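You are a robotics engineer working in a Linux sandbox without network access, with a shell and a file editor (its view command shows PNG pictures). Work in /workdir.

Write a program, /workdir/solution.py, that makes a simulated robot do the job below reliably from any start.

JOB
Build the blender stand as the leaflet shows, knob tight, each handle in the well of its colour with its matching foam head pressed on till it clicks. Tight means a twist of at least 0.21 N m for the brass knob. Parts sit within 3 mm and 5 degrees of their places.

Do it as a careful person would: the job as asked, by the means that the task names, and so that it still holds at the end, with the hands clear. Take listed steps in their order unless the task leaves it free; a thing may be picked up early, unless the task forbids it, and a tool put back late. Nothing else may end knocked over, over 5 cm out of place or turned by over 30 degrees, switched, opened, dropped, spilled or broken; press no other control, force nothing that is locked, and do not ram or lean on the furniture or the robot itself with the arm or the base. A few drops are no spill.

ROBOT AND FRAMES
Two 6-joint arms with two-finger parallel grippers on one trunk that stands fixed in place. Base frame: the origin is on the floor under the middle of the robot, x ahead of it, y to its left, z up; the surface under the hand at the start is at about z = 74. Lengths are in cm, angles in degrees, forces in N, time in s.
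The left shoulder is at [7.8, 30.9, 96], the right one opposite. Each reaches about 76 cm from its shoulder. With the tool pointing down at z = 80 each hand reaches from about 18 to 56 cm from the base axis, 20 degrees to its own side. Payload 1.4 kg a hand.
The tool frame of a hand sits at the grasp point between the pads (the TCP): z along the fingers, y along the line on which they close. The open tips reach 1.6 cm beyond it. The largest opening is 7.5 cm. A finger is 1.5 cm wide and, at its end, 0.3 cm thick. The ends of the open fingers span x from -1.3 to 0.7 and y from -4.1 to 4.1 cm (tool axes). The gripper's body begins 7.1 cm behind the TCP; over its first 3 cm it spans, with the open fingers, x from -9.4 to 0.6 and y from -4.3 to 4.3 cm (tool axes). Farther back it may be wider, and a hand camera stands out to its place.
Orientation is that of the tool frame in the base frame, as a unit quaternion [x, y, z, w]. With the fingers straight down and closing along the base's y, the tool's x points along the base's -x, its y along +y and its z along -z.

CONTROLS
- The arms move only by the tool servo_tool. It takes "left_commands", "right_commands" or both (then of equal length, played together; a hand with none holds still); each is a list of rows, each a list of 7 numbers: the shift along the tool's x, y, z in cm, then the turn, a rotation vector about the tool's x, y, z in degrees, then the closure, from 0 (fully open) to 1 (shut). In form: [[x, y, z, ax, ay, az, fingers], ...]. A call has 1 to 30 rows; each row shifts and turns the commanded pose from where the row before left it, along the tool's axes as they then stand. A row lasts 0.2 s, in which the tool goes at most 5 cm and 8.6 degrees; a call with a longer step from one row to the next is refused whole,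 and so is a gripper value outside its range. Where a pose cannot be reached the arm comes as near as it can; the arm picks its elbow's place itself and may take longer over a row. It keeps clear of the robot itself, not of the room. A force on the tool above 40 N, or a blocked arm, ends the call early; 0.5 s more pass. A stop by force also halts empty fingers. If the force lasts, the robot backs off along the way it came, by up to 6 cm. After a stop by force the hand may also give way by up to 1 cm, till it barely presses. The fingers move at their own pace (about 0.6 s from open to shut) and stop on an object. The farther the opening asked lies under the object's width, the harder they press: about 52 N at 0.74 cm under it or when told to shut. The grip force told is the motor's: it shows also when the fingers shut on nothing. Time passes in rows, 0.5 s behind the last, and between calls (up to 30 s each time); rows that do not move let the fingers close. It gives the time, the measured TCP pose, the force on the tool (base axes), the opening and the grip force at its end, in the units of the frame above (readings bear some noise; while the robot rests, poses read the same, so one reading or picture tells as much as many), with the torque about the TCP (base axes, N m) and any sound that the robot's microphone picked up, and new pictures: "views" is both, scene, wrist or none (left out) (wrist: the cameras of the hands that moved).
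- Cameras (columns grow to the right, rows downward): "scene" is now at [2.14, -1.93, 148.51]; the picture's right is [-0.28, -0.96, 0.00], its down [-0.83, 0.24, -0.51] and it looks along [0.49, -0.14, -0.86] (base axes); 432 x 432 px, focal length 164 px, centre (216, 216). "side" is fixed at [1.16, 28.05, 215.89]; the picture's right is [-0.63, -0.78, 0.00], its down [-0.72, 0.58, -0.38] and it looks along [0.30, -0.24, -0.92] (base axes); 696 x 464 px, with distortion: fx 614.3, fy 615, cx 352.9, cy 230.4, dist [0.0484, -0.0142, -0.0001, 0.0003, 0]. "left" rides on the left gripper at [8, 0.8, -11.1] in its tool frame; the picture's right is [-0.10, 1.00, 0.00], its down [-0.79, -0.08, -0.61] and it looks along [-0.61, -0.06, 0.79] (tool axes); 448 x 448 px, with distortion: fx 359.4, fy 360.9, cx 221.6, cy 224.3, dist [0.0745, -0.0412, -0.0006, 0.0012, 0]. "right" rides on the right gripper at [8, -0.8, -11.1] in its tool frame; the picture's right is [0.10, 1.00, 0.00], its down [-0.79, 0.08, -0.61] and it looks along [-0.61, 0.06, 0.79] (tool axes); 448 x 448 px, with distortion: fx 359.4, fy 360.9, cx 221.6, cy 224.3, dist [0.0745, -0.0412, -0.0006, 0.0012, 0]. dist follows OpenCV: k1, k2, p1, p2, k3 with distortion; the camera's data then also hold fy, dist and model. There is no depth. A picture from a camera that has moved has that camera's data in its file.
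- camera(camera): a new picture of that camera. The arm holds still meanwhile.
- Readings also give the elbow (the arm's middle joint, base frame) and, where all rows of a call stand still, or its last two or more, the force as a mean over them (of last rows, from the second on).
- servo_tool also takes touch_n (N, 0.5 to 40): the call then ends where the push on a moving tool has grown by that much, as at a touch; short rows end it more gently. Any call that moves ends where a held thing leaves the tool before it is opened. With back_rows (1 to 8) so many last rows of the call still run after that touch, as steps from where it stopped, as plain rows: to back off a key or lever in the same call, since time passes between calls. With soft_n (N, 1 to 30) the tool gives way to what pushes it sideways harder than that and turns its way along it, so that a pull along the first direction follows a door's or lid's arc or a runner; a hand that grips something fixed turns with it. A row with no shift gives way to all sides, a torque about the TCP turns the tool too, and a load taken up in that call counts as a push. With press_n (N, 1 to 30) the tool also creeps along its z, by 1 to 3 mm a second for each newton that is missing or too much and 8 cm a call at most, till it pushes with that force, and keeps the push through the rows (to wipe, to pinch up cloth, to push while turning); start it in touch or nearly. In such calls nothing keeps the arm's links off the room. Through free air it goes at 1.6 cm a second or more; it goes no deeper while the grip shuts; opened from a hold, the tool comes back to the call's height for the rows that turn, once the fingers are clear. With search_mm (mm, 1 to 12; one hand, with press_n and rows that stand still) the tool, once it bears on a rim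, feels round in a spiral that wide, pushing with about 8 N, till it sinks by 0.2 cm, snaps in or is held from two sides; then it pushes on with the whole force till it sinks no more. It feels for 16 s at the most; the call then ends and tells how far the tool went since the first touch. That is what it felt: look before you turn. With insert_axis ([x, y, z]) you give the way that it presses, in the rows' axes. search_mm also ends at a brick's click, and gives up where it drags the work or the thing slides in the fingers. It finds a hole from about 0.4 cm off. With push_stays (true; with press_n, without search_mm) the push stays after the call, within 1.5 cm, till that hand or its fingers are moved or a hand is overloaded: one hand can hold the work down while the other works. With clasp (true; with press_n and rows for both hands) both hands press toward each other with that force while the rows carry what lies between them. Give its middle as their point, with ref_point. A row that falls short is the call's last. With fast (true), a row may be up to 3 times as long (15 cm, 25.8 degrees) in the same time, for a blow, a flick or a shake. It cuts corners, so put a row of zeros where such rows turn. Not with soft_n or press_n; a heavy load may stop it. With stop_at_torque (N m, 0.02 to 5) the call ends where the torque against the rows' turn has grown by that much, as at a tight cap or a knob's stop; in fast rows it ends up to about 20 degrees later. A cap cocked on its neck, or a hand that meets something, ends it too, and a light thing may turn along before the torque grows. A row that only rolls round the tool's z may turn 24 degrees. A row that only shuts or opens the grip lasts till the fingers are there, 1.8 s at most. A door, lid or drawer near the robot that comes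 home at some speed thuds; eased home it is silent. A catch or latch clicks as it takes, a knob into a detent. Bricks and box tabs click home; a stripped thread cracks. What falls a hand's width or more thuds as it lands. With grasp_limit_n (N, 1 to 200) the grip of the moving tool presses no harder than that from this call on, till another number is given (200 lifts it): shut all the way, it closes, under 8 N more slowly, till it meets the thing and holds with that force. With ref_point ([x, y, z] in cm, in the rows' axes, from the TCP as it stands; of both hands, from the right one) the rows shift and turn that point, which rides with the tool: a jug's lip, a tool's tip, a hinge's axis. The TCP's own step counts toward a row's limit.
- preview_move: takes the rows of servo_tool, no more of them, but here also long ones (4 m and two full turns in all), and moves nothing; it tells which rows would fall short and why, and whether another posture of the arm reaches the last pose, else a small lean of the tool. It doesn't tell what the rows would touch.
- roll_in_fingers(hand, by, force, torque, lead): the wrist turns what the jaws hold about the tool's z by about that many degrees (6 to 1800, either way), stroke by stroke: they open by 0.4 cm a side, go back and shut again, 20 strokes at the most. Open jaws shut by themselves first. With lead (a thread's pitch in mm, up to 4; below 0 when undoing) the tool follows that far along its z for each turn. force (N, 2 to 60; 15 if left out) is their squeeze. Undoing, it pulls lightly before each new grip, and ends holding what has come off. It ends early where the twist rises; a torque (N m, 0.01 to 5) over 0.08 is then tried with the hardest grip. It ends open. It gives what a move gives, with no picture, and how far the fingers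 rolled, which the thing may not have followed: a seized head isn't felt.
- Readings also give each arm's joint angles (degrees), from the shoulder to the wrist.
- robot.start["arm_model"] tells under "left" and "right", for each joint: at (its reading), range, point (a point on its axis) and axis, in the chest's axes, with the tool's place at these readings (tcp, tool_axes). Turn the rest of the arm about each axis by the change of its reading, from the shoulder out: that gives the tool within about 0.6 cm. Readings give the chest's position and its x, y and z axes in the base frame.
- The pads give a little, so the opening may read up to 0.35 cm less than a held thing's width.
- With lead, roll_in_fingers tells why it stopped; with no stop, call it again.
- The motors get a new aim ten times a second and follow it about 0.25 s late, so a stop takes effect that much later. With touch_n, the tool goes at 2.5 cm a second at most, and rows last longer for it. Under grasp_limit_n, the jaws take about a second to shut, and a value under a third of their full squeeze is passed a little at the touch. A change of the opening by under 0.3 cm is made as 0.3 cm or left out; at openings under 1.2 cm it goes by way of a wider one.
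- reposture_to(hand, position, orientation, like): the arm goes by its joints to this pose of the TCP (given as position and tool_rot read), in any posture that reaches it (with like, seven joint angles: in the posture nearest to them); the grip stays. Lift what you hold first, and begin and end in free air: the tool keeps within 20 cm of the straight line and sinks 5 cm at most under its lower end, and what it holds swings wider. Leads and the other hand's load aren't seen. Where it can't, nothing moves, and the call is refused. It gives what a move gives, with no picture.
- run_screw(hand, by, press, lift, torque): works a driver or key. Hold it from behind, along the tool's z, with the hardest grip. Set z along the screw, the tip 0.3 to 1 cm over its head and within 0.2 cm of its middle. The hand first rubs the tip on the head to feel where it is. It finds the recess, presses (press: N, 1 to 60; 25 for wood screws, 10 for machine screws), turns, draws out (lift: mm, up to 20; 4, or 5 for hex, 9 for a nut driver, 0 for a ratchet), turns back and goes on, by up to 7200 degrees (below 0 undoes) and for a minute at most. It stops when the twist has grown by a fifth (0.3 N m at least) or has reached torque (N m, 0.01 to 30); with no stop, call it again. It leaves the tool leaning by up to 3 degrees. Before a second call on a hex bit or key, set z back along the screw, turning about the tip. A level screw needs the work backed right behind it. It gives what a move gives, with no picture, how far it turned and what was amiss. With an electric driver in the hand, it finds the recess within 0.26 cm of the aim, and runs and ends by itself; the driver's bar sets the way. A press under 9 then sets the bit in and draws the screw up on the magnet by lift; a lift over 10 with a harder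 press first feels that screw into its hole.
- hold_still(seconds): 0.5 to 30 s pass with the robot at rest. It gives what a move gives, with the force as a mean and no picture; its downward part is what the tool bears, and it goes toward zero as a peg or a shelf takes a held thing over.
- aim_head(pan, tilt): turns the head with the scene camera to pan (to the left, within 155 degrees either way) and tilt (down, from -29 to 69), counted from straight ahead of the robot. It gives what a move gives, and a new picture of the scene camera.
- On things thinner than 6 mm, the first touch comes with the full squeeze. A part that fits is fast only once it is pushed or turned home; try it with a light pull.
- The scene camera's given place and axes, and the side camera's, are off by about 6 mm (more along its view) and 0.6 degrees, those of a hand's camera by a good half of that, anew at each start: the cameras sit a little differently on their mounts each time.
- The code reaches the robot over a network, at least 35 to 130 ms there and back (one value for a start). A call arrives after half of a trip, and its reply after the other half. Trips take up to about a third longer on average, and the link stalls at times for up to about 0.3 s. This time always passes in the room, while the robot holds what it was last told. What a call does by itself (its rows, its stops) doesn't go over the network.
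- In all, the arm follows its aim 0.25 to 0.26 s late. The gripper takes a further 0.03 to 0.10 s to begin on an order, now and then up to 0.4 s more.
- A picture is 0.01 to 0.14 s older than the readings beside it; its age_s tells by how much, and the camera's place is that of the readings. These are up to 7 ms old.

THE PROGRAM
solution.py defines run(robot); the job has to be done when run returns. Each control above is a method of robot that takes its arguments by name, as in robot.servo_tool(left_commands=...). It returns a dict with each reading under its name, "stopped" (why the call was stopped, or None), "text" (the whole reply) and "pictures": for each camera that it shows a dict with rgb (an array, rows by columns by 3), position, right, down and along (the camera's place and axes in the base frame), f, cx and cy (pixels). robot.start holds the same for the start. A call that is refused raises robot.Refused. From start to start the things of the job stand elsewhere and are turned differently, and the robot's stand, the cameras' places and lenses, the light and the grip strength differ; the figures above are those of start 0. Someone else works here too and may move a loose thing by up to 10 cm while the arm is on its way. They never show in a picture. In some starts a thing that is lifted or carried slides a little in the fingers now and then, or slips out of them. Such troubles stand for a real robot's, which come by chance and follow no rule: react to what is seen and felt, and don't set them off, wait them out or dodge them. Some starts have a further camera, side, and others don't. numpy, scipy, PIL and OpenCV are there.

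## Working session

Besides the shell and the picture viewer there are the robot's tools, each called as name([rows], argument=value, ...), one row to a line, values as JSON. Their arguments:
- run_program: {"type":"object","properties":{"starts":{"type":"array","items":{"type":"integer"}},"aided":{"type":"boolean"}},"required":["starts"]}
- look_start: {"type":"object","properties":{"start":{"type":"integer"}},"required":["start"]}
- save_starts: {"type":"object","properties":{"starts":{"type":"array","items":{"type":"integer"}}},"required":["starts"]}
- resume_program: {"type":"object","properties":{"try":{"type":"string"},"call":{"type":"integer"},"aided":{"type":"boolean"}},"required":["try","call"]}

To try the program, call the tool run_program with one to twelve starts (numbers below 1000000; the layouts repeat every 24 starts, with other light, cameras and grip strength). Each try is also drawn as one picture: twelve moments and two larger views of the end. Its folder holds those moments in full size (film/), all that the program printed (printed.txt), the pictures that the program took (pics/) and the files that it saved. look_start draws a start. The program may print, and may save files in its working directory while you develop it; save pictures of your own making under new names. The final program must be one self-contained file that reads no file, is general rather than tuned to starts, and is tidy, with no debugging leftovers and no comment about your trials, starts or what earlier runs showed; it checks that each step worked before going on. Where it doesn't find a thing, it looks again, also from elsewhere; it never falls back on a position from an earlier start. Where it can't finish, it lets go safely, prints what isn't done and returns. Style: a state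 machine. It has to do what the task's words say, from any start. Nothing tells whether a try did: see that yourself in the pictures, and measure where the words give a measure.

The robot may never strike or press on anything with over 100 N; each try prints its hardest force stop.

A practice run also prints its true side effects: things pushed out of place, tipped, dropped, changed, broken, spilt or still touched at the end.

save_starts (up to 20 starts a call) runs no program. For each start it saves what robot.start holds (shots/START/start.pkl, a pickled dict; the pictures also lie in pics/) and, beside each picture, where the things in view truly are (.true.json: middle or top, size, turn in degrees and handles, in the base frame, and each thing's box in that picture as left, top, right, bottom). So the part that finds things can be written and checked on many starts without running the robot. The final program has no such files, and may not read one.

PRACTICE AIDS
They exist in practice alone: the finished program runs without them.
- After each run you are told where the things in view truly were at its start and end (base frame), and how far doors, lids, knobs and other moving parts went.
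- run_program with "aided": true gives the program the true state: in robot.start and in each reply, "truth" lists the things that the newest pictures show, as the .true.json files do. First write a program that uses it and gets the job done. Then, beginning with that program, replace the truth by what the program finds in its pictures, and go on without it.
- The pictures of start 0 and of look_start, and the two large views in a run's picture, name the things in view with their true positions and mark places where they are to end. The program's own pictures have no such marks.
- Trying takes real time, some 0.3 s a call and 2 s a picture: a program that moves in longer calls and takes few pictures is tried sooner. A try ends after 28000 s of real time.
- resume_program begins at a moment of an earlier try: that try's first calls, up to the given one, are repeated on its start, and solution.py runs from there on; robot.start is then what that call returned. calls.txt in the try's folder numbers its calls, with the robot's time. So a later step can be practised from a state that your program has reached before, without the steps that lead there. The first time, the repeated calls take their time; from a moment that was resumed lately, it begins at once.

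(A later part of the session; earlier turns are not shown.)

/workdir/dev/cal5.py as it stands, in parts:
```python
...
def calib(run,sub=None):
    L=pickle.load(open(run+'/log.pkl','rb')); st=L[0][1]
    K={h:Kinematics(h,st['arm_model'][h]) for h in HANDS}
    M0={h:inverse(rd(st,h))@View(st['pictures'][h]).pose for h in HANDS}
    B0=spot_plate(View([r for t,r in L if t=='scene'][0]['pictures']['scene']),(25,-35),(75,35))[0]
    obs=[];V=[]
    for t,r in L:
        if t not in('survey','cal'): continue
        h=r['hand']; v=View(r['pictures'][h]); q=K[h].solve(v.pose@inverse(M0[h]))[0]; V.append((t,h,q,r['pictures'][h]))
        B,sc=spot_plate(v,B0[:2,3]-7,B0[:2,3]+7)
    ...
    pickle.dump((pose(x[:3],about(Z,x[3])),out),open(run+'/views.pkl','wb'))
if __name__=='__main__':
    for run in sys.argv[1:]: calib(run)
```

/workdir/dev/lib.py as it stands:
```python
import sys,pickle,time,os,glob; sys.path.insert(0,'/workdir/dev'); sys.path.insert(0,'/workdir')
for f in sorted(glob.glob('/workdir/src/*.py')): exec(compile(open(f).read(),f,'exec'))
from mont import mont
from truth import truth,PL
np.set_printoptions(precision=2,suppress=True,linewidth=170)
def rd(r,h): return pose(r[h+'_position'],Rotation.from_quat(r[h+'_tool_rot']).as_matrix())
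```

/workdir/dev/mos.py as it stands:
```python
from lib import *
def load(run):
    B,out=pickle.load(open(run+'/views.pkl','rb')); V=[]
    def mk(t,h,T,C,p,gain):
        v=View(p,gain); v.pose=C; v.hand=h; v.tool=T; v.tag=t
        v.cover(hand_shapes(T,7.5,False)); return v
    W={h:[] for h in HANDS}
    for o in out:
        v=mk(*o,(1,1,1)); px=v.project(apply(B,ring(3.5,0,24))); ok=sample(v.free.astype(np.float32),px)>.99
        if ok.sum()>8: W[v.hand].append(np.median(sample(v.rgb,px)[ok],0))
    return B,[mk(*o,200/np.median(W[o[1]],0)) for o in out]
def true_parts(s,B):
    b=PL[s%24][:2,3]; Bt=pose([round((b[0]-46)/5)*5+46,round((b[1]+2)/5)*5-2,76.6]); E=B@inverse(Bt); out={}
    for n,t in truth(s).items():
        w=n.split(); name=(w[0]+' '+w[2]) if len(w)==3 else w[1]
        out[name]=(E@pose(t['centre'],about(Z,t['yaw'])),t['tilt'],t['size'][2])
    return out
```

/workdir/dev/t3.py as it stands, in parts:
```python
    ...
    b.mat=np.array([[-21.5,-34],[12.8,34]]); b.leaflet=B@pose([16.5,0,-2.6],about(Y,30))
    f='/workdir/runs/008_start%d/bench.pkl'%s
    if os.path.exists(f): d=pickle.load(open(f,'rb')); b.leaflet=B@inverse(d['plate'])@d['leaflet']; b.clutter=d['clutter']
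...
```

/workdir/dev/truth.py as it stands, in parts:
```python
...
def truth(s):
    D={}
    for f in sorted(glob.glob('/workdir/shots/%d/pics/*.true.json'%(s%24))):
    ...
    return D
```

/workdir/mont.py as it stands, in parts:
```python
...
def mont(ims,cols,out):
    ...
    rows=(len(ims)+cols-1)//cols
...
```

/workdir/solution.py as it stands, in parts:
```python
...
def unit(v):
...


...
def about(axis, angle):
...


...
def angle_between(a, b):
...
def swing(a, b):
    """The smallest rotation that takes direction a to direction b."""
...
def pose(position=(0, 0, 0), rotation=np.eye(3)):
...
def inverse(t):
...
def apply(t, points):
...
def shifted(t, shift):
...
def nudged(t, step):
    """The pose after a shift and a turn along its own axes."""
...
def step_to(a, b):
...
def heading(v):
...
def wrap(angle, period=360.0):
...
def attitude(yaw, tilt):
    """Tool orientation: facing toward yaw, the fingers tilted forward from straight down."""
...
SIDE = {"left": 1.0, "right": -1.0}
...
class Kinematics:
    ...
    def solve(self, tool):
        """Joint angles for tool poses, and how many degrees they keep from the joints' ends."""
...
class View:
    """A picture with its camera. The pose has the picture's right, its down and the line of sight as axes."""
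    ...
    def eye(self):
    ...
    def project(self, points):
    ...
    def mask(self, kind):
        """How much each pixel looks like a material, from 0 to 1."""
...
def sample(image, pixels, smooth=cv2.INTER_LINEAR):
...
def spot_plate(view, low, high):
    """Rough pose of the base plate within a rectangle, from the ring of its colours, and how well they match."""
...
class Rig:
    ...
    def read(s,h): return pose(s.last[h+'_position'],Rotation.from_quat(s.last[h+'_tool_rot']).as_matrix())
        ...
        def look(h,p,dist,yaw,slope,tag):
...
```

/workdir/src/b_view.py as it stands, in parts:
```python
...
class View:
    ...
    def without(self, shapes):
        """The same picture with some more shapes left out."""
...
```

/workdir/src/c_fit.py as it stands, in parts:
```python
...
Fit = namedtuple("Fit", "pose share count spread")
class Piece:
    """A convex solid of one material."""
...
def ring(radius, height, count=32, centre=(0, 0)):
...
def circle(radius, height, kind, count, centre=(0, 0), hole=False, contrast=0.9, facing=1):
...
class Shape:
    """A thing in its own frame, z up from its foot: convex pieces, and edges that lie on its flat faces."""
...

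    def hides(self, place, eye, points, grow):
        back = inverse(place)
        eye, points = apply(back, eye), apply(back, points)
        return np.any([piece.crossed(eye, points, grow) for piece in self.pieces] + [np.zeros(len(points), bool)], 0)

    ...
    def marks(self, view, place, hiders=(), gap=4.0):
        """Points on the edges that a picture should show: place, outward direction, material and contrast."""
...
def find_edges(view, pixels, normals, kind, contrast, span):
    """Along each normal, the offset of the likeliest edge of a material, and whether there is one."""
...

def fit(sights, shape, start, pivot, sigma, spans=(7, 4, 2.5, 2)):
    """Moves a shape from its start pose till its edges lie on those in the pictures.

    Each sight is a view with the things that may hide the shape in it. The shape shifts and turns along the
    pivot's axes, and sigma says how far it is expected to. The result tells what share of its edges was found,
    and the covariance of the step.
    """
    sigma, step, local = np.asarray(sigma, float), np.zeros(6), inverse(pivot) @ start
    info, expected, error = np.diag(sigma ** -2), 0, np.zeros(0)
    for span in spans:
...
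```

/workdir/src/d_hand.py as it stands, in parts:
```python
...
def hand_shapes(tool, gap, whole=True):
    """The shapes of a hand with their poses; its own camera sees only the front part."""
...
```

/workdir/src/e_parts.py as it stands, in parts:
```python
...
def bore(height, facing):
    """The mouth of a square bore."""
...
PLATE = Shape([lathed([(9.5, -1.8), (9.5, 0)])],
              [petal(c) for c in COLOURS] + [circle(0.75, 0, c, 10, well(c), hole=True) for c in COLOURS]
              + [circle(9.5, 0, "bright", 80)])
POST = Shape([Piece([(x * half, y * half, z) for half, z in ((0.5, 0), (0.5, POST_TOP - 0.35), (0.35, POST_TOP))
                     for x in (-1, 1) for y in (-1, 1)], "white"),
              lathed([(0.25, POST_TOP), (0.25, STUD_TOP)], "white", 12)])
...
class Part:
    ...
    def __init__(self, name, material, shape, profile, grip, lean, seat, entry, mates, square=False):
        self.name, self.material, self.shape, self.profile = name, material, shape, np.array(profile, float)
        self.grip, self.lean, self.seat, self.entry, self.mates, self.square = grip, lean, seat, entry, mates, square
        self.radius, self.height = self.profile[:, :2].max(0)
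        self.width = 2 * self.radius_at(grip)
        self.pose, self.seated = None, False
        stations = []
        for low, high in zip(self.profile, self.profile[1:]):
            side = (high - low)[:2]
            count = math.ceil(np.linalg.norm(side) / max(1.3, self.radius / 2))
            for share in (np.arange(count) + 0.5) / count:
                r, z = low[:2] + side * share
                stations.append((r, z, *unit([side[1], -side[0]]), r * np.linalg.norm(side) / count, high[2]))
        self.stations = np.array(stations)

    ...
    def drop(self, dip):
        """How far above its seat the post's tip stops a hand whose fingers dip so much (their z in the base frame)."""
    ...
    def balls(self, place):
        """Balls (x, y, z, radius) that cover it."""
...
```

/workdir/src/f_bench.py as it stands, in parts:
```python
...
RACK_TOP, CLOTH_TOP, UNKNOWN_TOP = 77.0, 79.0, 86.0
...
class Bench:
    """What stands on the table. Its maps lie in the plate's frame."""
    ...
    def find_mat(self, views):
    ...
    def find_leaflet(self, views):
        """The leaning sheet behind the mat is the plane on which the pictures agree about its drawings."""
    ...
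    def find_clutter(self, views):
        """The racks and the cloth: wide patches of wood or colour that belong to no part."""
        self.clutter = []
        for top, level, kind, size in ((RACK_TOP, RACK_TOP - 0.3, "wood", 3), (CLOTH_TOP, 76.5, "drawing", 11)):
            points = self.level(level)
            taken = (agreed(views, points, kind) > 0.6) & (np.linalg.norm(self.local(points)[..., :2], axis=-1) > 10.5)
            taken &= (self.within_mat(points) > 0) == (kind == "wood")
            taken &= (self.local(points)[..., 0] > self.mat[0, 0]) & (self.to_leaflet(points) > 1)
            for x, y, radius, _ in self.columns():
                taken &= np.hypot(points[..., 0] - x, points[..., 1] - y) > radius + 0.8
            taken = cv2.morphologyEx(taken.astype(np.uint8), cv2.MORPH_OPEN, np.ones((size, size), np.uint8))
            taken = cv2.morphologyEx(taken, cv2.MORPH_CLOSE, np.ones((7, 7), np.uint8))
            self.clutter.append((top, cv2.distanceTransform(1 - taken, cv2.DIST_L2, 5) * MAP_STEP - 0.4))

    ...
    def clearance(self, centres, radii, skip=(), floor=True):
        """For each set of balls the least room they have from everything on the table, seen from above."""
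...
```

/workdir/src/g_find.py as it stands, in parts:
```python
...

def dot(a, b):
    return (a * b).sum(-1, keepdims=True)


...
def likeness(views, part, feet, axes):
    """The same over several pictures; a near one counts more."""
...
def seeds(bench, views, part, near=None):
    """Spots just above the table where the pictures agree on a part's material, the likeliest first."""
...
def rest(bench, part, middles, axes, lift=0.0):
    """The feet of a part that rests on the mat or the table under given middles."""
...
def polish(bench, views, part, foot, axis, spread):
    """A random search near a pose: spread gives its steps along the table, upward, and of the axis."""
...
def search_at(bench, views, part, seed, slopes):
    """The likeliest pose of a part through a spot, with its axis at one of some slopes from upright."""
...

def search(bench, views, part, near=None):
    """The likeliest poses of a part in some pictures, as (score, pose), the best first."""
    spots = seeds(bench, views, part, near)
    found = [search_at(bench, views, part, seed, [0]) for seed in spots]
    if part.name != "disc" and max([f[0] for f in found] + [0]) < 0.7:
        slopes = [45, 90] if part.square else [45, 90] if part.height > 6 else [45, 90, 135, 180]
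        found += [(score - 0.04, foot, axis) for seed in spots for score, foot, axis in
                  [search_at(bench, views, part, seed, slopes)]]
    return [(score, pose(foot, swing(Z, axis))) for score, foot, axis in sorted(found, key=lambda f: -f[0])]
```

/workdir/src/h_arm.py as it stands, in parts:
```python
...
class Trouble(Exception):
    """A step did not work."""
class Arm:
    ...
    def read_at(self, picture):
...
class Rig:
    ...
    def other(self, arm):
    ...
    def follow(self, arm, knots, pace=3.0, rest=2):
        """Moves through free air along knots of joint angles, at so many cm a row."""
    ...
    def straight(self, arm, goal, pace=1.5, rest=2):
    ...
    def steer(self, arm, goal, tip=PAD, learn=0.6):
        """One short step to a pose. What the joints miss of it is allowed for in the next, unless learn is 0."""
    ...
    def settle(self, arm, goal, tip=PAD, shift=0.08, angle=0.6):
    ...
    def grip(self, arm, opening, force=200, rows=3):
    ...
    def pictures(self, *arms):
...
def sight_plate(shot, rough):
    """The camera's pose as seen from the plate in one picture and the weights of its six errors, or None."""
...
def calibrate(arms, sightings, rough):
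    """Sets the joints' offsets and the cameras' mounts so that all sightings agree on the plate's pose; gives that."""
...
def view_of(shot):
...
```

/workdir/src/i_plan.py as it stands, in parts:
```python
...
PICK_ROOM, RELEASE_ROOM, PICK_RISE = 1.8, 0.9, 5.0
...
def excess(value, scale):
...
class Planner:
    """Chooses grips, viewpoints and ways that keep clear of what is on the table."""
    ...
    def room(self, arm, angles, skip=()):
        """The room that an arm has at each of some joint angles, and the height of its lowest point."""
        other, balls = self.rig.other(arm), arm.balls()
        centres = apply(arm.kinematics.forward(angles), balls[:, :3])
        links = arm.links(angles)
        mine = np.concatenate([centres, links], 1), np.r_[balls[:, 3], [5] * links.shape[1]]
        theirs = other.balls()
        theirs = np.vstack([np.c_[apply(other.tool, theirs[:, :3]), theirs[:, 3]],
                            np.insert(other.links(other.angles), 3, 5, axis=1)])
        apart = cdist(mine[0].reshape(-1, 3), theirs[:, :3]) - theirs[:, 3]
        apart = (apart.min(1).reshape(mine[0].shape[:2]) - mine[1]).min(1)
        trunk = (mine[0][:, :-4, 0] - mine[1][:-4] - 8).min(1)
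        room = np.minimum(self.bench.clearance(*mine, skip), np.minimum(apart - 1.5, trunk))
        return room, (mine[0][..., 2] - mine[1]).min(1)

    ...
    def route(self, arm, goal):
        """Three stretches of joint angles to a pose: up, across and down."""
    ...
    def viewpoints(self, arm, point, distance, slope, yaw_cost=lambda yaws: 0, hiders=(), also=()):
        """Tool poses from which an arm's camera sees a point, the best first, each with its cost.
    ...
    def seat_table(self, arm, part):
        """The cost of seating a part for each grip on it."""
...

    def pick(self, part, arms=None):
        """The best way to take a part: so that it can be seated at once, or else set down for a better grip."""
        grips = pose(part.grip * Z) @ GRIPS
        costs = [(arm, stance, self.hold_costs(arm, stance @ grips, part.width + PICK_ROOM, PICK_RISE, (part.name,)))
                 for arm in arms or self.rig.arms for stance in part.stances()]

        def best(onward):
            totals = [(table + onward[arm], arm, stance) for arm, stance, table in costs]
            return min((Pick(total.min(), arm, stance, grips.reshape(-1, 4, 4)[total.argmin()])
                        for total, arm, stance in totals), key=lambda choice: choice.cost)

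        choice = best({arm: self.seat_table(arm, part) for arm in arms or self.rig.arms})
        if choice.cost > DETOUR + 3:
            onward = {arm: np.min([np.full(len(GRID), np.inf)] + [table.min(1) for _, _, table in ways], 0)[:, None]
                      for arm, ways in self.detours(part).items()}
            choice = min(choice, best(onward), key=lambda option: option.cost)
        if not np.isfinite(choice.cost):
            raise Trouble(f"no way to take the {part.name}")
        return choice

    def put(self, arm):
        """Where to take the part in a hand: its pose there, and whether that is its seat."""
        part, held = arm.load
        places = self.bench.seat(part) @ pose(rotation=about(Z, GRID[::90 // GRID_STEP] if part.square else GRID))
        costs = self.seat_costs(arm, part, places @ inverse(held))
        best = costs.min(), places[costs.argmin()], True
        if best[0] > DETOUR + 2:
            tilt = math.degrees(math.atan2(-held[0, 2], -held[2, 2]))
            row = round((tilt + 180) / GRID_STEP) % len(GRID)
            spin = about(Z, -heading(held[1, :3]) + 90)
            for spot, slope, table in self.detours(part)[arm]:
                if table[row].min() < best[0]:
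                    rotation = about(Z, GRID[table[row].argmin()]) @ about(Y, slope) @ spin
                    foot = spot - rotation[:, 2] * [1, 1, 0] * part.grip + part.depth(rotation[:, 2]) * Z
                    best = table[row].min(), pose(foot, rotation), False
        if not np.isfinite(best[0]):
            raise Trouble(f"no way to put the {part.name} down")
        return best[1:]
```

```bash
cd /workdir && python - <<'E'
p='/workdir/src/c_fit.py'; s=open(p).read()
a=s.index('def fit(sights')
s=s[:a]+'''def fit(sights, shape, start, pivot, sigma, spans=(7, 4, 2.5, 2), slack=0.05):
    """Moves a shape from its start pose till its edges lie on those in the pictures.

    Each sight is a view with the things that may hide the shape in it; each picture may be off by slack pixels.
    The shape shifts and turns along the pivot's axes, and sigma says how far it is expected to. The result tells
    what share of its edges was found, and the covariance of the step.
    """
    sigma, local = np.r_[sigma, [slack] * 2 * len(sights)], inverse(pivot) @ start
    x = np.zeros(len(sigma))
    for span in spans:
        place, found, expected = nudged(pivot, x) @ local, [], 0
        for k, (view, hiders) in enumerate(sights):
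            groups = [(np.zeros((0, 3)), np.zeros((0, 2)), np.zeros((0, 2)))]
            for points, outward, kind, contrast in shape.marks(view, place, hiders):
                pixels = view.project(apply(place, points))
                normals = unit(view.project(apply(place, points + 0.01 * outward)) - pixels)
                pixels = pixels + x[6 + 2 * k:8 + 2 * k]
                offset, ok = find_edges(view, pixels, normals, kind, contrast, span)
                expected += len(points)
                groups.append((points[ok], normals[ok], (pixels + normals * offset[:, None])[ok]))
            found.append((view, *map(np.vstack, zip(*groups))))
        if sum(len(points) for _, points, _, _ in found) < 6:
            return Fit(start, 0.0, 0, np.diag(sigma[:6] ** 2))

        def misses(x):
            moved = nudged(pivot, x) @ local
            return np.concatenate([((view.project(apply(moved, points)) + shift - edges) * normals).sum(1)
                                   for (view, points, normals, edges), shift in zip(found, x[6:].reshape(-1, 2))])

        for scale in (0.6, 0.4, 0.25, 0.2):
            error = misses(x)
            slope = np.array([(misses(x + 1e-3 * e) - error) / 1e-3 for e in np.eye(len(x))]).T
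            weight = 1.5 / (1 + (error / (scale * span + 0.1)) ** 2)
            info = slope.T @ (slope * weight[:, None]) + np.diag(sigma ** -2)
            x = x - np.linalg.solve(info, slope.T @ (weight * error) + x / sigma ** 2)
        error = misses(x)
    count = int((abs(error) < 1.1).sum())
    return Fit(nudged(pivot, x) @ local, count / expected, count, np.linalg.inv(info)[:6, :6])
'''
s=s.replace('''    def hides(self, place, eye, points, grow):''','''    def __add__(self, other):
        return Shape(self.pieces + other.pieces, self.curves + other.curves)

    def placed(self, place):
        rotation = place[:3, :3]
        return Shape([Piece(apply(place, piece.corners), piece.kind) for piece in self.pieces],
                     [curve._replace(points=apply(place, curve.points), outward=curve.outward @ rotation.T,
                                     facing=rotation @ curve.facing) for curve in self.curves])

    def hides(self, place, eye, points, grow):''')
open(p,'w').write(s)

p='/workdir/src/e_parts.py'; s=open(p).read()
s=s.replace("self.pose, self.seated = None, False","self.pose, self.seated, self.keyed = None, False, not square")
open(p,'w').write(s)

p='/workdir/src/i_plan.py'; s=open(p).read()
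s=s.replace('''        choice = best({arm: self.seat_table(arm, part) for arm in arms or self.rig.arms})
''','''        choice = best({arm: self.seat_table(arm, part) if part.keyed else np.inf for arm in self.rig.arms})
''').replace("def pick(self, part, arms=None):","def pick(self, part):").replace("for arm in arms or self.rig.arms for stance","for arm in self.rig.arms for stance")
s=s.replace("best = costs.min(), places[costs.argmin()], True","best = costs.min() if part.keyed else np.inf, places[costs.argmin()], True")
open(p,'w').write(s)

p='/workdir/src/f_bench.py'; s=open(p).read()
s=s.replace('''            taken = cv2.morphologyEx(taken.astype(np.uint8), cv2.MORPH_OPEN, np.ones((size, size), np.uint8))
            taken = cv2.morphologyEx(taken, cv2.MORPH_CLOSE, np.ones((7, 7), np.uint8))
''','''            taken = cv2.morphologyEx(taken.astype(np.uint8), cv2.MORPH_CLOSE, np.ones((gaps, gaps), np.uint8))
            taken = cv2.morphologyEx(taken, cv2.MORPH_OPEN, np.ones(size, np.uint8))
''').replace('''for top, level, kind, size in ((RACK_TOP, RACK_TOP - 0.3, "wood", 3), (CLOTH_TOP, 76.5, "drawing", 11)):''',
'''for top, level, kind, gaps, size in ((RACK_TOP, RACK_TOP - 0.3, "wood", 7, (3, 21)),
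                                             (CLOTH_TOP, 76.5, "drawing", 3, (13, 13))):''')
open(p,'w').write(s)

p='/workdir/src/g_find.py'; s=open(p).read()
a=s.index('def search(bench')
s=s[:a]+'''def slopes_of(part):
    """The slopes from upright at which a part may come to rest."""
    return [] if part.name == "disc" else [45, 90] if part.reversible or part.height > 6 else [45, 90, 135, 180]


def search(bench, views, part, near=None):
    """The likeliest poses of a part in some pictures, as (score, pose), the best first."""
    def weighed(found, doubt):
        score, foot, axis = found
        room = bench.clearance((foot + axis * part.height / 2)[None, None], min(part.radius, 0.6), (part.name,), False)
        return score - doubt - 0.3 * (room[0] < -0.3), pose(foot, swing(Z, axis))

    spots = seeds(bench, views, part, near)
    found = [weighed(search_at(bench, views, part, seed, [0]), 0) for seed in spots]
    if slopes_of(part) and max([score for score, _ in found] + [0]) < SURE:
        found += [weighed(search_at(bench, views, part, seed, slopes_of(part)), 0.04) for seed in spots]
    return sorted(found, key=lambda option: -option[0])


def unexplained(bench, views, part):
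    """The pictures without the other things that might pass for a part."""
    others = [(other.shape, other.pose) for other in bench.parts.values()
              if other is not part and other.pose is not None and part.material in (other.material, "white")]
    if part.material == "white":
        others += [(PLATE, bench.plate), (POST, bench.plate)]
    return [view.without(others) for view in views]
'''
s=s.replace('def dot(a, b):','SURE = 0.72  # a likeness that leaves no doubt\n\n\ndef dot(a, b):')
open(p,'w').write(s)
E
cat > src/g_measure.py <<'E'


# ---------------------------------------------------------------------------------------------- measuring

def sights_of(bench, views, part):
    return [(view, view.hands + bench.hiders((part.name,))) for view in views]


def slope_of(place):
    return angle_between(place[:3, 2], Z)


def darkness(view, place, radii, height, order):
    """The pattern of dark spots that repeats so often round an axis: its phase is order times their angle."""
    points = np.array([ring(radius, height, 96) for radius in radii])
    pixels = view.project(apply(place, points))
    shown = sample(view.free, pixels) > 0.99
    values = sample(view.mask("bright"), pixels)
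    values = (values[shown].mean() - values) * shown if shown.any() else 0 * values
    return (values * np.exp(1j * order * np.arctan2(points[..., 1], points[..., 0]))).mean()


def keyed(part, place, views):
    """An upright part's pose spun so that its x axis is square to its bore."""
    def pattern(radii, height, order):
        return sum(darkness(view, place, radii, height, order) * view.pose[2, 2] ** 4 for view in views)

    spin = math.degrees(np.angle(-pattern((0.56, 0.6, 0.64), part.height, 4))) / 4
    if part.name == "disc":
        spin += wrap(math.degrees(np.angle(pattern((6.0, 6.2, 6.4), 0.6, 8))) / 8 - spin, 45)
    return place @ pose(rotation=about(Z, spin))


def measure(bench, views, part, rough):
    """Fits a loose part to close pictures from its rough pose."""
    sights, shape, place = sights_of(bench, views, part), Shape(part.shape.pieces), rough
    for spans in ((8, 5, 3), (3, 2)):
        pivot = nudged(place, np.r_[part.height / 2 * Z, 0, 0, 0])
        place = (found := fit(sights, shape, place, pivot, [0.4, 0.4, 0.4, 12, 12, 0.01], spans, 1.0)).pose
    if part.reversible and place[2, 2] < 0:
        place = place @ pose(part.height * Z, about(X, 180))
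    floor = bench.floor(place[:3, 3])
    if slope_of(place) < (2 if part.name == "disc" else 9) and abs(place[2, 3] - floor) < 0.35:
        upright = pose(np.r_[apply(place, part.height / 2 * Z)[:2], floor])
        standing = fit(sights, shape, upright, upright, [0.3, 0.3, 0.03, 0.05, 0.05, 0.01], (3, 2), 1.0)
        if standing.count > 0.9 * found.count:
            place, found = standing.pose, standing
    if part.square and slope_of(place) < 25:
        place = keyed(part, place, views)
        place = fit(sights, part.shape, place, place, [0.05, 0.05, 0.03, 0.1, 0.1, 4], (2.5, 2), 1.0).pose
    return found._replace(pose=place)


def anchor(bench, view, target, extra=()):
    """Mends a camera's pose so that the stand, as far as it is built, is seen where it is."""
    stand = PLATE + POST
    for part in bench.parts.values():
        if part.seated and part.square:
            stand += part.shape.placed(inverse(bench.plate) @ part.pose)
    others = [(part.shape, part.pose) for part in bench.parts.values()
              if part.pose is not None and not (part.seated and part.square)]
    found = fit([(view, view.hands + others + list(extra))], stand, bench.plate, pose(target),
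                [0.12, 0.12, 0.12, 0.3, 0.3, 0.3], (5, 3, 2))
    if found.share > 0.3:
        view.pose = bench.plate @ inverse(found.pose) @ view.pose
    return found


def measure_held(bench, arm, views, sigma, spans):
    """Fits the part in a hand; sigma is along the tool's axes, at the pads."""
    part, held = arm.load
    return fit(sights_of(bench, views, part), part.shape if part.keyed else Shape(part.shape.pieces),
               arm.tool @ held, arm.tool @ pose(PAD), sigma, spans)
E
cat > src/k_job.py <<'E'


# ---------------------------------------------------------------------------------------------- the job

class Job:
    """The state machine. Each state is a method that returns the next one."""

    def __init__(self, robot):
        self.robot, self.rig = robot, Rig(robot)
        self.bench = self.planner = self.part = self.choice = self.arm = self.place = None
        self.views, self.parked, self.troubles = [], set(), 0

    def run(self):
        state = self.survey
        while state:
            log("--", state.__name__, self.part.name if self.part else "")  # dev
            try:
                state = state()
            except Trouble as trouble:
                print(f"Trouble: {trouble}.")
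                state = self.recover

    # ------------------------------------------------------------------ moving and looking

    def go(self, arm, goal, pace=3.0, rest=2):
        self.parked.discard(arm)
        up, across, down = self.planner.route(arm, goal)
        self.rig.follow(arm, [*up[1:], *across[1:], *down[1:]], pace, rest)

    def park(self, arm):
        if arm not in self.parked:
            self.go(arm, parking(arm), rest=0)
            self.parked.add(arm)

    def look_at(self, arm, point, distance, slope, yaw_cost=lambda yaws: 0, hiders=()):
        self.go(arm, self.best_viewpoint(arm, point, distance, slope, yaw_cost, hiders), rest=1)
        return self.rig.look(arm)[0]

    def best_viewpoint(self, arm, *wish):
        options = self.planner.viewpoints(arm, *wish)
        if not options:
            raise Trouble(f"no place for the {arm.hand} camera")
        return options[0][1]

    def nearest_arm(self, point):
        return min(self.rig.arms, key=lambda arm: np.linalg.norm(arm.kinematics.root - point))

    def sweep(self, arm, stops):
        """Pictures from an arm of places beside the plate, each with a distance, a slope and a turn of the view."""
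        shots = []
        for x, y, distance, slope, aside in stops:
            point = apply(self.bench.plate, [x, y * SIDE[arm.hand], 0])
            yaw = heading(point - arm.kinematics.root) + aside * SIDE[arm.hand]
            self.go(arm, self.best_viewpoint(arm, point, distance, slope, lambda yaws: ((yaws - yaw) / 20) ** 2), rest=1)
            picture = self.rig.pictures(arm)[0]
            shots.append(Shot(arm, arm.read_at(picture), arm.gap, picture))
        self.park(arm)
        return shots

    def inspect(self, part, rough):
        """Two close looks at where a part should be. Gives its fitted pose, or None if it isn't there."""
        point = apply(rough, part.height / 2 * Z)
        arm, hiders = self.nearest_arm(point), self.bench.hiders((part.name,))
        self.park(self.rig.other(arm))
        distance = 20 + part.radius + 0.7 * part.height
        views = [self.look_at(arm, point, distance, 10, hiders=hiders)]
        first = heading(point - views[0].eye)
        views.append(self.look_at(arm, point, distance, 50, lambda yaws: excess(45 - abs(wrap(yaws - first)), 20), hiders))
        self.views += views
        clean = unexplained(self.bench, views, part)
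        options = [polish(self.bench, clean, part, rough[:3, 3], rough[:3, 2], (0.3, 0.25, 0.1)),
                   search_at(self.bench, clean, part, point, [0])]
        if slopes_of(part) and max(option[0] for option in options) < 0.85:
            options.append(search_at(self.bench, clean, part, point, slopes_of(part)))
        found = max((measure(self.bench, views, part, pose(foot, swing(Z, axis))) for _, foot, axis in options),
                    key=lambda result: result.share)
        score = likeness(clean, part, found.pose[None, :3, 3], found.pose[None, :3, 2])[0]
        log("inspect", part.name, found.pose[:3, 3], "slope", slope_of(found.pose), "yaw", heading(found.pose[:3, 0]), "share", found.share, found.count, "like", score, [o[0] for o in options])  # dev
        show("inspect", views, part.shape, found.pose)  # dev
        return found.pose if found.share > 0.55 and score > 0.45 else None

    # ------------------------------------------------------------------ the states

    def survey(self):
        for arm in self.rig.arms:
            self.rig.follow(arm, [arm.kinematics.solve(parking(arm))[0]], rest=0)
        scene = View(self.robot.aim_head(pan=0, tilt=55)["pictures"]["scene"])
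        rough, _ = spot_plate(scene, (25, -35), (75, 35))
        self.bench = Bench(rough)
        self.planner = Planner(self.rig, self.bench)
        shots = [shot for arm in self.rig.arms for shot in self.sweep(arm, SURVEY + ROUND_THE_PLATE)]
        sightings = [(shot, *seen) for shot in shots for seen in [sight_plate(shot, rough)] if seen]
        self.bench.plate = calibrate(self.rig.arms, sightings, rough)
        log("plate", self.bench.plate[:3, 3], heading(self.bench.plate[:3, 0]), len(sightings), [a.offsets for a in self.rig.arms])  # dev
        self.views = [view_of(shot) for shot in shots]
        self.bench.find_mat(self.views)
        self.bench.find_leaflet(self.views)
        return self.take_stock

    def take_stock(self):
        bench = self.bench
        bench.clutter = []
        parts = sorted(bench.parts.values(), key=lambda part: (part.name == "sleeve", -max(part.height, 2 * part.radius)))
        for part in parts:
            if part.name == "spacer":
                bench.find_clutter(self.views)
            found = search(bench, unexplained(bench, self.views, part), part)
            if found:
                part.pose = found[0][1]
                log("found", part.name, found[0][0], part.middle, slope_of(part.pose))  # dev
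        return self.choose

    def choose(self):
        todo = [part for part in self.bench.parts.values() if not part.seated]
        if not todo:
            return None
        self.part = todo[0]
        if self.part.name in SKIP: self.part.seated = True; return self.choose  # dev
        if self.part.name == STOP: return None  # dev
        return self.locate

    def locate(self):
        part = self.part
        part.pose = self.inspect(part, part.pose)
        if part.pose is None:
            raise Trouble(f"the {part.name} isn't there")
        part.keyed = not part.square or slope_of(part.pose) < 25
        return self.approach

    def approach(self):
        part = self.part
        choice = self.choice = self.planner.pick(part)
        arm = self.arm = choice.arm
        part.pose = choice.pose
        log("pick", arm.hand, "cost", choice.cost, "angles", arm.kinematics.solve(choice.pose @ choice.grip)[0], "tilt", angle_between((choice.pose @ choice.grip)[:3, 2], -Z))  # dev
        self.park(self.rig.other(arm))
        self.rig.grip(arm, part.width + PICK_ROOM, rows=0)
        self.go(arm, shifted(part.pose @ choice.grip, PICK_RISE * Z))
        views = self.rig.look(arm)
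        found = fit(sights_of(self.bench, views, part), part.shape if part.keyed else Shape(part.shape.pieces), part.pose,
                    pose(part.middle), [0.2, 0.2, 0.05, 0.5, 0.5, 0.5], (10, 6, 3, 2))
        log("hover", found.pose[:3, 3] - part.pose[:3, 3], "share", found.share, found.count)  # dev
        show("hover", views, part.shape, found.pose)  # dev
        if found.share < 0.45:
            raise Trouble(f"the {part.name} has moved")
        part.pose = found.pose
        return self.grasp

    def grasp(self):
        part, arm, rig = self.part, self.arm, self.rig
        tool = part.pose @ self.choice.grip
        rig.straight(arm, shifted(tool, 1.2 * Z))
        rig.steer(arm, shifted(tool, 0.6 * Z))
        rig.steer(arm, tool)
        rig.settle(arm, tool, shift=0.12, angle=1.0)
        before = arm.tool
        rig.grip(arm, 0)
        log("grasp: miss", step_to(before, tool), "gap", arm.gap, "of", part.width, "force", arm.force, "moved", step_to(before, arm.tool))  # dev
        if not part.width - 0.8 < arm.gap < part.width + 0.4:
            raise Trouble(f"the fingers missed the {part.name}")
        arm.load, part.pose = Load(part, inverse(arm.tool) @ part.pose), None
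        rig.straight(arm, shifted(arm.tool, PICK_RISE * Z))
        views = rig.look(arm)
        found = measure_held(self.bench, arm, views, [0.15, 0.15, 0.15, 2, 3, 2], (10, 6, 3, 2))
        log("held", step_to(arm.tool @ arm.load.pose, found.pose), "share", found.share, found.count)  # dev
        show("held", views, part.shape, found.pose)  # dev
        if found.share < 0.4:
            raise Trouble(f"the {part.name} isn't in the hand as it should be")
        arm.load = Load(part, inverse(arm.tool) @ found.pose)
        return self.carry

    def tool_for(self, rise):
        """The tool's pose that holds the part so high above its place."""
        return shifted(self.place, rise * Z) @ inverse(self.arm.load.pose)

    def carry(self):
        part, arm = self.part, self.arm
        self.place, to_seat = self.planner.put(arm)
        log("put", to_seat, self.place[:3, 3], "angles", arm.kinematics.solve(self.tool_for(0))[0], "tilt", angle_between(self.tool_for(0)[:3, 2], -Z))  # dev
        self.go(arm, self.tool_for(part.entry + 2 if to_seat else 4), pace=2.0)
        if not to_seat:
            return self.set_down
        observer, mouth = self.rig.other(arm), self.place[:3, 3] + part.entry * Z
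        facing = heading(mouth - (arm.tool @ arm.mount)[:3, 3])
        hiders = hand_shapes(self.tool_for(part.entry), arm.gap) + self.bench.hiders(part.mates)[2:]
        viewpoint = self.best_viewpoint(observer, mouth, 27, 68, lambda yaws: excess(abs(abs(wrap(yaws - facing)) - 90) - 15, 18),
                                        hiders, [mouth + 0.8 * Z])
        log("observer", wrap(heading(mouth - (viewpoint @ observer.mount)[:3, 3]) - facing), (viewpoint @ observer.mount)[:3, 3] - mouth)  # dev
        self.go(observer, viewpoint)
        return self.align

    def sight(self):
        """Looks at the held part and the stand from both hands, and notes how the part is held."""
        arm, part = self.arm, self.part
        views = self.rig.look(arm, self.rig.other(arm))
        mouth = self.place[:3, 3] + part.entry * Z
        for view in views:
            was = view.project(mouth)  # dev
            anchored = anchor(self.bench, view, mouth, [(part.shape, arm.tool @ arm.load.pose)])
            log("  anchor", view.project(mouth) - was, anchored.share, anchored.count)  # dev
        found = measure_held(self.bench, arm, views, [0.3, 0.3, 0.3, 3, 4, 3], (8, 5, 3, 2))
        show("sight", views, part.shape, found.pose, self.bench.hiders())  # dev
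        log("  sight: change", step_to(arm.tool @ arm.load.pose, found.pose), "share", found.share, found.count, "at", step_to(self.place, found.pose))  # dev
        if found.share < 0.4:
            raise Trouble(f"the {part.name} isn't in the hand as it should be")
        arm.load = Load(part, inverse(arm.tool) @ found.pose)

    def rise(self):
        return (self.arm.tool @ self.arm.load.pose)[2, 3] - self.place[2, 3]

    def lower(self, rise, step, limit, learn):
        """Lowers the part in steps to a height above its place; tells whether it got there without pushing too hard."""
        arm, start = self.arm, self.rise()
        for height in np.linspace(start, rise, math.ceil(abs(start - rise) / step) + 1)[1:]:
            self.rig.steer(arm, self.tool_for(height), arm.load.pose[:3, 3], learn)
            log("   to %.2f" % height, step_to(shifted(self.place, height * Z), arm.tool @ arm.load.pose), "F", arm.force, "T", arm.torque)  # dev
            if arm.force[2] > limit:
                return False
        return True

    def align(self):
        part = self.part
        self.lower(part.entry + 1.2, 0.4, 99, 0.6)
        self.sight()
        self.lower(part.entry + 0.4, 0.3, 99, 0.6)
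        self.sight()
        return self.insert

    def insert(self):
        part, arm = self.part, self.arm
        if part.square:
            self.lower(part.entry - 0.8, 0.3, 8, 0.6)
            self.sight()
            end = part.drop(arm.tool[2, 2])
            if not self.lower(part.entry - 2, 0.3, 10, 0.3) or not self.lower(end, 0.6, 14, 0):
                self.sight()
        else:
            self.lower(-1.0, 0.3, 8, 0.3)
            self.sight()
        return self.release

    def set_down(self):
        self.lower(-0.4, 0.4, 7, 0.5)
        part, arm = self.part, self.arm
        part.pose = arm.tool @ arm.load.pose
        self.let_go(PICK_RISE)
        return self.locate

    def let_go(self, rise):
        arm = self.arm
        self.rig.grip(arm, self.part.width + RELEASE_ROOM)
        arm.load = None
        self.rig.straight(arm, shifted(arm.tool, rise * Z))

    def release(self):
        part = self.part
        rise = part.entry + 1 - self.rise()
        self.let_go(rise)
        part.pose, part.seated = self.place, True
        views = self.rig.look(self.arm, self.rig.other(self.arm))  # dev
        show("seated", views, part.shape, part.pose)  # dev
        return self.choose

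    def recover(self):
        return None


def parking(arm):
    return pose([24, 45 * SIDE[arm.hand], 103], attitude(30 * SIDE[arm.hand], 10))


SURVEY = ((-17, 12, 38, 20, 0), (-17, 32, 38, 20, 0), (-4, 34, 36, 25, 20), (10, 34, 36, 35, 0), (10, 16, 34, 35, 0),
          (-6, 18, 36, 25, 30))
ROUND_THE_PLATE = ((0, 0, 30, 25, 0), (0, 0, 30, 35, 45), (0, 0, 32, 60, 35), (0, 0, 30, 55, 0), (0, 0, 32, 60, -35),
                   (0, 0, 30, 35, -50))


def run(robot):
    Job(robot).run()
E
cat > dev/tail.py <<'E'


import pickle, os, re, time, traceback
np.set_printoptions(precision=2, suppress=True, linewidth=200)
DEV = {"n": 0, "t0": time.process_time(), "show": None}
def _f(a):
    if isinstance(a, (float, np.floating)): return "%.2f" % a
    if isinstance(a, (list, tuple)): return "[" + " ".join(_f(x) for x in a) + "]"
    if isinstance(a, np.ndarray): return "[" + " ".join(_f(float(x)) for x in a.ravel()) + "]"
    return str(a)
def log(*a): print("%4d" % DEV["n"], *map(_f, a))
def show(tag, views, shape, place, others=()):
    if DEV["show"]: DEV["show"](tag, views, shape, place, others)
class Recorder:
    def __init__(s, robot):
        s.robot, s.start, s.Refused, s.log = robot, robot.start, robot.Refused, []
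        s.keep("start", {}, robot.start)
    def keep(s, name, kw, r):
        r = dict(r); r["pictures"] = {c: {k: v for k, v in p.items() if k != "rgb"} for c, p in (r.get("pictures") or {}).items()}
        s.log.append((name, kw, r))
    def __getattr__(s, name):
        def call(**kw):
            r = getattr(s.robot, name)(**kw); DEV["n"] += 1; s.keep(name, kw, r)
            extra = [l for l in r["text"].split("\n") if not re.match(r"(t:|left|right|chest|head pan)", l)]
            if extra or r["stopped"]: log("   TEXT", r["stopped"], extra)
            return r
        return call
def run(robot):
    rec = Recorder(robot)
    try:
        job = Job(rec); DEV["job"] = job; job.run()
    except Exception:
        traceback.print_exc(file=__import__("sys").stdout)
    finally:
        log("cpu", time.process_time() - DEV["t0"], "sim", rec.log[-1][2]["t"])
        pickle.dump(rec.log, open("log.pkl", "wb"))
E
cat > build.py <<'E'
import sys,glob,re
# build.py final | build.py dev [extra python lines...]
src=''.join(open(f).read() for f in sorted(glob.glob('/workdir/src/*.py')))
if sys.argv[1]=='final': out=''.join(l for l in src.splitlines(True) if not l.rstrip().endswith('# dev'))
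else: out=src+'\nSKIP,STOP=(),None\n'+open('/workdir/dev/tail.py').read()+'\n'+'\n'.join(open(a).read() if a.endswith('.py') else a for a in sys.argv[2:])+'\n'
compile(out,'solution.py','exec'); open('/workdir/solution.py','w').write(out); print(len(out.splitlines()),'lines')
E
cat > dev/replay.py <<'E'
"""replay.py RUN [first last]: runs the current source on a recorded try; draws the fits of calls first..last into v/show.png"""
from lib import *
SKIP,STOP=(),None
exec(open('/workdir/dev/tail.py').read())
class End(BaseException): pass
class Replay:
    class Refused(Exception): pass
    def __init__(s,run,last=10**9):
        s.run=run; s.L=pickle.load(open(run+'/log.pkl','rb')); s.i=0; s.last=last; s.start=s.get(0)
    def get(s,i):
        r=dict(s.L[i][2]); r['pictures']={c:dict(p,rgb=cv2.imread('%s/pics/%03d_%s.png'%(s.run,i,c))[...,::-1].copy()) for c,p in r['pictures'].items()}
        return r
    def __getattr__(s,name):
        def call(**kw):
            s.i+=1
            if s.i>=len(s.L) or s.i>s.last: raise End()
            n,k,_=s.L[s.i]
            if n!=name or set(k)!=set(kw): print('DIVERGED at',s.i); raise End()
            DEV['n']=s.i; return s.get(s.i)
        return call
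def overlay(view,shape,place,others=(),half=3.2,size=330):
    c=apply(place,np.mean([p.middle for p in shape.pieces],0)); half=max(half,max(p.radius+np.linalg.norm(apply(place,p.middle)-c) for p in shape.pieces)*1.15)
    px=view.project(c); k=size/2/(half*view.focal[0]/np.linalg.norm(c-view.eye))
    M=np.array([[-k,0,size/2+k*px[0]],[0,-k,size/2+k*px[1]]])
    im=cv2.warpAffine(np.clip(view.rgb,0,255).astype(np.uint8)[...,::-1].copy(),M,(size,size),flags=cv2.INTER_CUBIC)
    for sh,pl,col in [(s,p,(0,255,255)) for s,p in others]+[(shape,place,(255,0,255))]:
        for pts,_,_,_ in sh.marks(view,pl,view.hands+[(s,p) for s,p in list(others)+[(shape,place)] if s is not sh]):
            for q in view.project(apply(pl,pts))@M[:,:2].T+M[:,2]: cv2.circle(im,tuple(np.rint(q).astype(int).tolist()),1,col,-1)
    return im
def replay(run,first=0,last=10**9,tags=None,quiet=False,out='/workdir/v/show.png',cols=5):
    ims=[]
    def sh(tag,views,shape,place,others):
        if DEV['n']>=first and (tags is None or tag in tags):
            for v in views:
                im=overlay(v,shape,place,others); cv2.putText(im,'%d %s'%(DEV['n'],tag),(3,14),0,.5,(0,0,255),2); ims.append(im)
    DEV['show']=sh; job=Job(Replay(run,last)); DEV['job']=job
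    g=globals(); old=g['log']; g['log']=lambda *a: old(*a) if DEV['n']>=first and not quiet else None
    try: job.run()
    except End: pass
    g['log']=old
    if ims: mont(ims[:30],cols,out)
    return job
if __name__=='__main__':
    a=sys.argv; replay('/workdir/runs/'+a[1],int(a[2]) if len(a)>2 else 0,int(a[3]) if len(a)>3 else 10**9,a[4].split(',') if len(a)>4 else None,quiet=True)
E
python build.py dev "STOP='sleeve'"
```

```text
1747 lines
```

run_program(starts=[3,4])

```text
start 3: the program ran to its end; ended at 7 s after 3 calls; force stops 0; side effects: none; picture: runs/009_start3/film.png
truly, at the start (base frame, cm): thick spacer middle [53.4, 20.2, 76.5], turned 153.0 degrees; holed disc middle [54.8, -41.1, 76.0], turned -176.0 degrees; slim sleeve middle [31.8, 0.0, 76.8], turned -103.0 degrees; red blender handle middle [36.3, 26.7, 79.0], turned 131.0 degrees; orange blender handle middle [31.4, -5.7, 79.0], turned 161.0 degrees; yellow blender handle middle [40.8, 8.7, 79.0], turned 110.0 degrees; green blender handle middle [63.3, 10.3, 79.0], turned -4.0 degrees; teal blender handle middle [31.9, 8.7, 79.0], turned -177.0 degrees; blue blender handle middle [49.3, 8.9, 79.0], turned 39.0 degrees; purple blender handle middle [42.8, 18.9, 79.0], turned 87.0 degrees; pink blender handle middle [48.1, 13.8, 79.0], turned 16.0 degrees; brass knob middle [36.6, 2.1, 75.8], turned 75.0 degrees; red foam head middle [57.7, -22.6, 75.9], turned 8.0 degrees; orange foam head middle [40.5, -37.5, 75.9], turned -90.0 degrees; yellow foam head middle [38.5, -26.4, 75.9], turned 173.0 degrees; green foam head middle [42.0, -22.2, 75.9], turned 1.0 degrees
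truly, at the end (base frame, cm): thick spacer middle [53.4, 20.2, 76.5], turned 153.0 degrees; holed disc middle [54.8, -41.1, 76.0], turned -176.0 degrees; slim sleeve middle [31.8, 0.0, 76.8], turned -103.0 degrees; red blender handle middle [36.3, 26.7, 79.0], turned 131.0 degrees; orange blender handle middle [31.4, -5.7, 79.0], turned 161.0 degrees; yellow blender handle middle [40.8, 8.7, 79.0], turned 110.0 degrees; green blender handle middle [63.3, 10.3, 79.0], turned -4.0 degrees; teal blender handle middle [31.9, 8.7, 79.0], turned -177.0 degrees; blue blender handle middle [49.3, 8.9, 79.0], turned 39.0 degrees; purple blender handle middle [42.8, 18.9, 79.0], turned 87.0 degrees; pink blender handle middle [48.1, 13.8, 79.0], turned 16.0 degrees; brass knob middle [36.6, 2.1, 75.8], turned 75.0 degrees; red foam head middle [57.7, -22.6, 75.9], turned 8.0 degrees; orange foam head middle [40.5, -37.5, 75.9], turned -90.0 degrees; yellow foam head middle [38.5, -26.4, 75.9], turned 173.0 degrees; green foam head middle [42.0, -22.2, 75.9], turned 1.0 degrees
   0 -- survey 
Trouble: no free way for the left arm.
   3 -- recover 
   3 cpu 0.16 sim 7.40

start 4: the program ran to its end; ended at 6 s after 3 calls; force stops 0; side effects: none; picture: runs/009_start4/film.png
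truly, at the start (base frame, cm): thick spacer middle [58.5, 18.7, 76.5], turned -147.0 degrees; holed disc middle [49.5, -30.5, 76.0], turned -90.0 degrees; slim sleeve middle [52.0, 23.5, 76.8], turned -166.0 degrees; red blender handle middle [24.0, 16.2, 78.2], turned 155.0 degrees; orange blender handle middle [42.2, 12.9, 79.0], turned 18.0 degrees; yellow blender handle middle [30.5, 7.2, 79.0], turned -90.0 degrees; green blender handle middle [35.3, 12.6, 79.0], turned 99.0 degrees; teal blender handle middle [27.1, 31.3, 75.1], turned -13.0 degrees; blue blender handle middle [37.8, 8.3, 79.0], turned 96.0 degrees; purple blender handle middle [25.3, 10.4, 79.0], turned -48.0 degrees; pink blender handle middle [40.0, 23.7, 79.0], turned -90.0 degrees; brass knob middle [49.9, 5.7, 75.8], turned -74.0 degrees; red foam head middle [38.7, -40.0, 75.9], turned 60.0 degrees; orange foam head middle [26.5, -23.9, 75.9], turned -85.0 degrees; yellow foam head middle [38.5, -32.2, 75.9], turned 63.0 degrees; green foam head middle [42.6, -19.7, 75.9], turned 29.0 degrees
truly, at the end (base frame, cm): thick spacer middle [58.5, 18.7, 76.5], turned -147.0 degrees; holed disc middle [49.5, -30.5, 76.0], turned -90.0 degrees; slim sleeve middle [52.0, 23.5, 76.8], turned -166.0 degrees; red blender handle middle [24.0, 16.2, 78.2], turned 155.0 degrees; orange blender handle middle [42.2, 12.9, 79.0], turned 18.0 degrees; yellow blender handle middle [30.5, 7.2, 79.0], turned -90.0 degrees; green blender handle middle [35.3, 12.6, 79.0], turned 99.0 degrees; teal blender handle middle [27.1, 31.3, 75.1], turned -13.0 degrees; blue blender handle middle [37.8, 8.3, 79.0], turned 96.0 degrees; purple blender handle middle [25.3, 10.4, 79.0], turned -48.0 degrees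; pink blender handle middle [40.0, 23.7, 79.0], turned -90.0 degrees; brass knob middle [49.9, 5.7, 75.8], turned -74.0 degrees; red foam head middle [38.7, -40.0, 75.9], turned 60.0 degrees; orange foam head middle [26.5, -23.9, 75.9], turned -85.0 degrees; yellow foam head middle [38.5, -32.2, 75.9], turned 63.0 degrees; green foam head middle [42.6, -19.7, 75.9], turned 29.0 degrees
   0 -- survey 
Trouble: no free way for the left arm.
   3 -- recover 
   3 cpu 0.19 sim 5.50
```

```bash
cd /workdir && python - <<'E'
p='/workdir/src/i_plan.py'; s=open(p).read()
s=s.replace("trunk = (mine[0][:, :-4, 0] - mine[1][:-4] - 8).min(1)","trunk = (centres[..., 0] - balls[:, 3]).min(1) - 8")
open(p,'w').write(s)
p='/workdir/dev/tail.py'; s=open(p).read()
s=s.replace('''def log(*a): print("%4d" % DEV["n"], *map(_f, a))''','''def log(*a):
    if DEV.get("file"): print("%4d" % DEV["n"], *map(_f, a), file=DEV["file"], flush=True)
    else: print("%4d" % DEV["n"], *map(_f, a))''').replace('''    rec = Recorder(robot)
''','''    rec = Recorder(robot); DEV["file"] = open("log.txt", "w")
''')
open(p,'w').write(s)
p='/workdir/src/k_job.py'; s=open(p).read()
s=s.replace('''                print(f"Trouble: {trouble}.")
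''','''                print(f"Trouble: {trouble}.")
                log("TROUBLE", trouble)  # dev
''')
open(p,'w').write(s)
E
python build.py dev "STOP='sleeve'"
```

```text
1750 lines
```

run_program(starts=[3])

```text
start 3: the program ran to its end; ended at 192 s after 109 calls; force stops 0; side effects: none; picture: runs/010_start3/film.png
truly, at the start (base frame, cm): thick spacer middle [53.4, 20.2, 76.5], turned 153.0 degrees; holed disc middle [54.8, -41.1, 76.0], turned -176.0 degrees; slim sleeve middle [31.8, 0.0, 76.8], turned -103.0 degrees; red blender handle middle [36.3, 26.7, 79.0], turned 131.0 degrees; orange blender handle middle [31.4, -5.7, 79.0], turned 161.0 degrees; yellow blender handle middle [40.8, 8.7, 79.0], turned 110.0 degrees; green blender handle middle [63.3, 10.3, 79.0], turned -4.0 degrees; teal blender handle middle [31.9, 8.7, 79.0], turned -177.0 degrees; blue blender handle middle [49.3, 8.9, 79.0], turned 39.0 degrees; purple blender handle middle [42.8, 18.9, 79.0], turned 87.0 degrees; pink blender handle middle [48.1, 13.8, 79.0], turned 16.0 degrees; brass knob middle [36.6, 2.1, 75.8], turned 75.0 degrees; red foam head middle [57.7, -22.6, 75.9], turned 8.0 degrees; orange foam head middle [40.5, -37.5, 75.9], turned -90.0 degrees; yellow foam head middle [38.5, -26.4, 75.9], turned 173.0 degrees; green foam head middle [42.0, -22.2, 75.9], turned 1.0 degrees
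truly, at the end (base frame, cm): thick spacer middle [51.3, -7.3, 88.1], turned -180.0 degrees; holed disc middle [55.1, -39.3, 76.0], turned -167.0 degrees; slim sleeve middle [31.8, 0.0, 76.8], turned -103.0 degrees; red blender handle middle [36.3, 26.7, 79.0], turned 131.0 degrees; orange blender handle middle [31.4, -5.7, 79.0], turned 161.0 degrees; yellow blender handle middle [40.8, 8.7, 79.0], turned 110.0 degrees; green blender handle middle [63.3, 10.3, 79.0], turned -4.0 degrees; teal blender handle middle [31.9, 8.7, 79.0], turned -177.0 degrees; blue blender handle middle [49.3, 8.9, 79.0], turned 39.0 degrees; purple blender handle middle [42.8, 18.9, 79.0], turned 87.0 degrees; pink blender handle middle [48.1, 13.8, 79.0], turned 16.0 degrees; brass knob middle [36.6, 2.1, 75.8], turned 75.0 degrees; red foam head middle [57.7, -22.6, 75.9], turned 8.0 degrees; orange foam head middle [40.5, -37.5, 75.9], turned -90.0 degrees; yellow foam head middle [38.5, -26.4, 75.9], turned 173.0 degrees; green foam head middle [42.0, -22.2, 75.9], turned 0.0 degrees
Trouble: the right arm was stopped (stopped in row 8 (right hand): the held thing left the tool; the commanded pose is now the measured one).
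```

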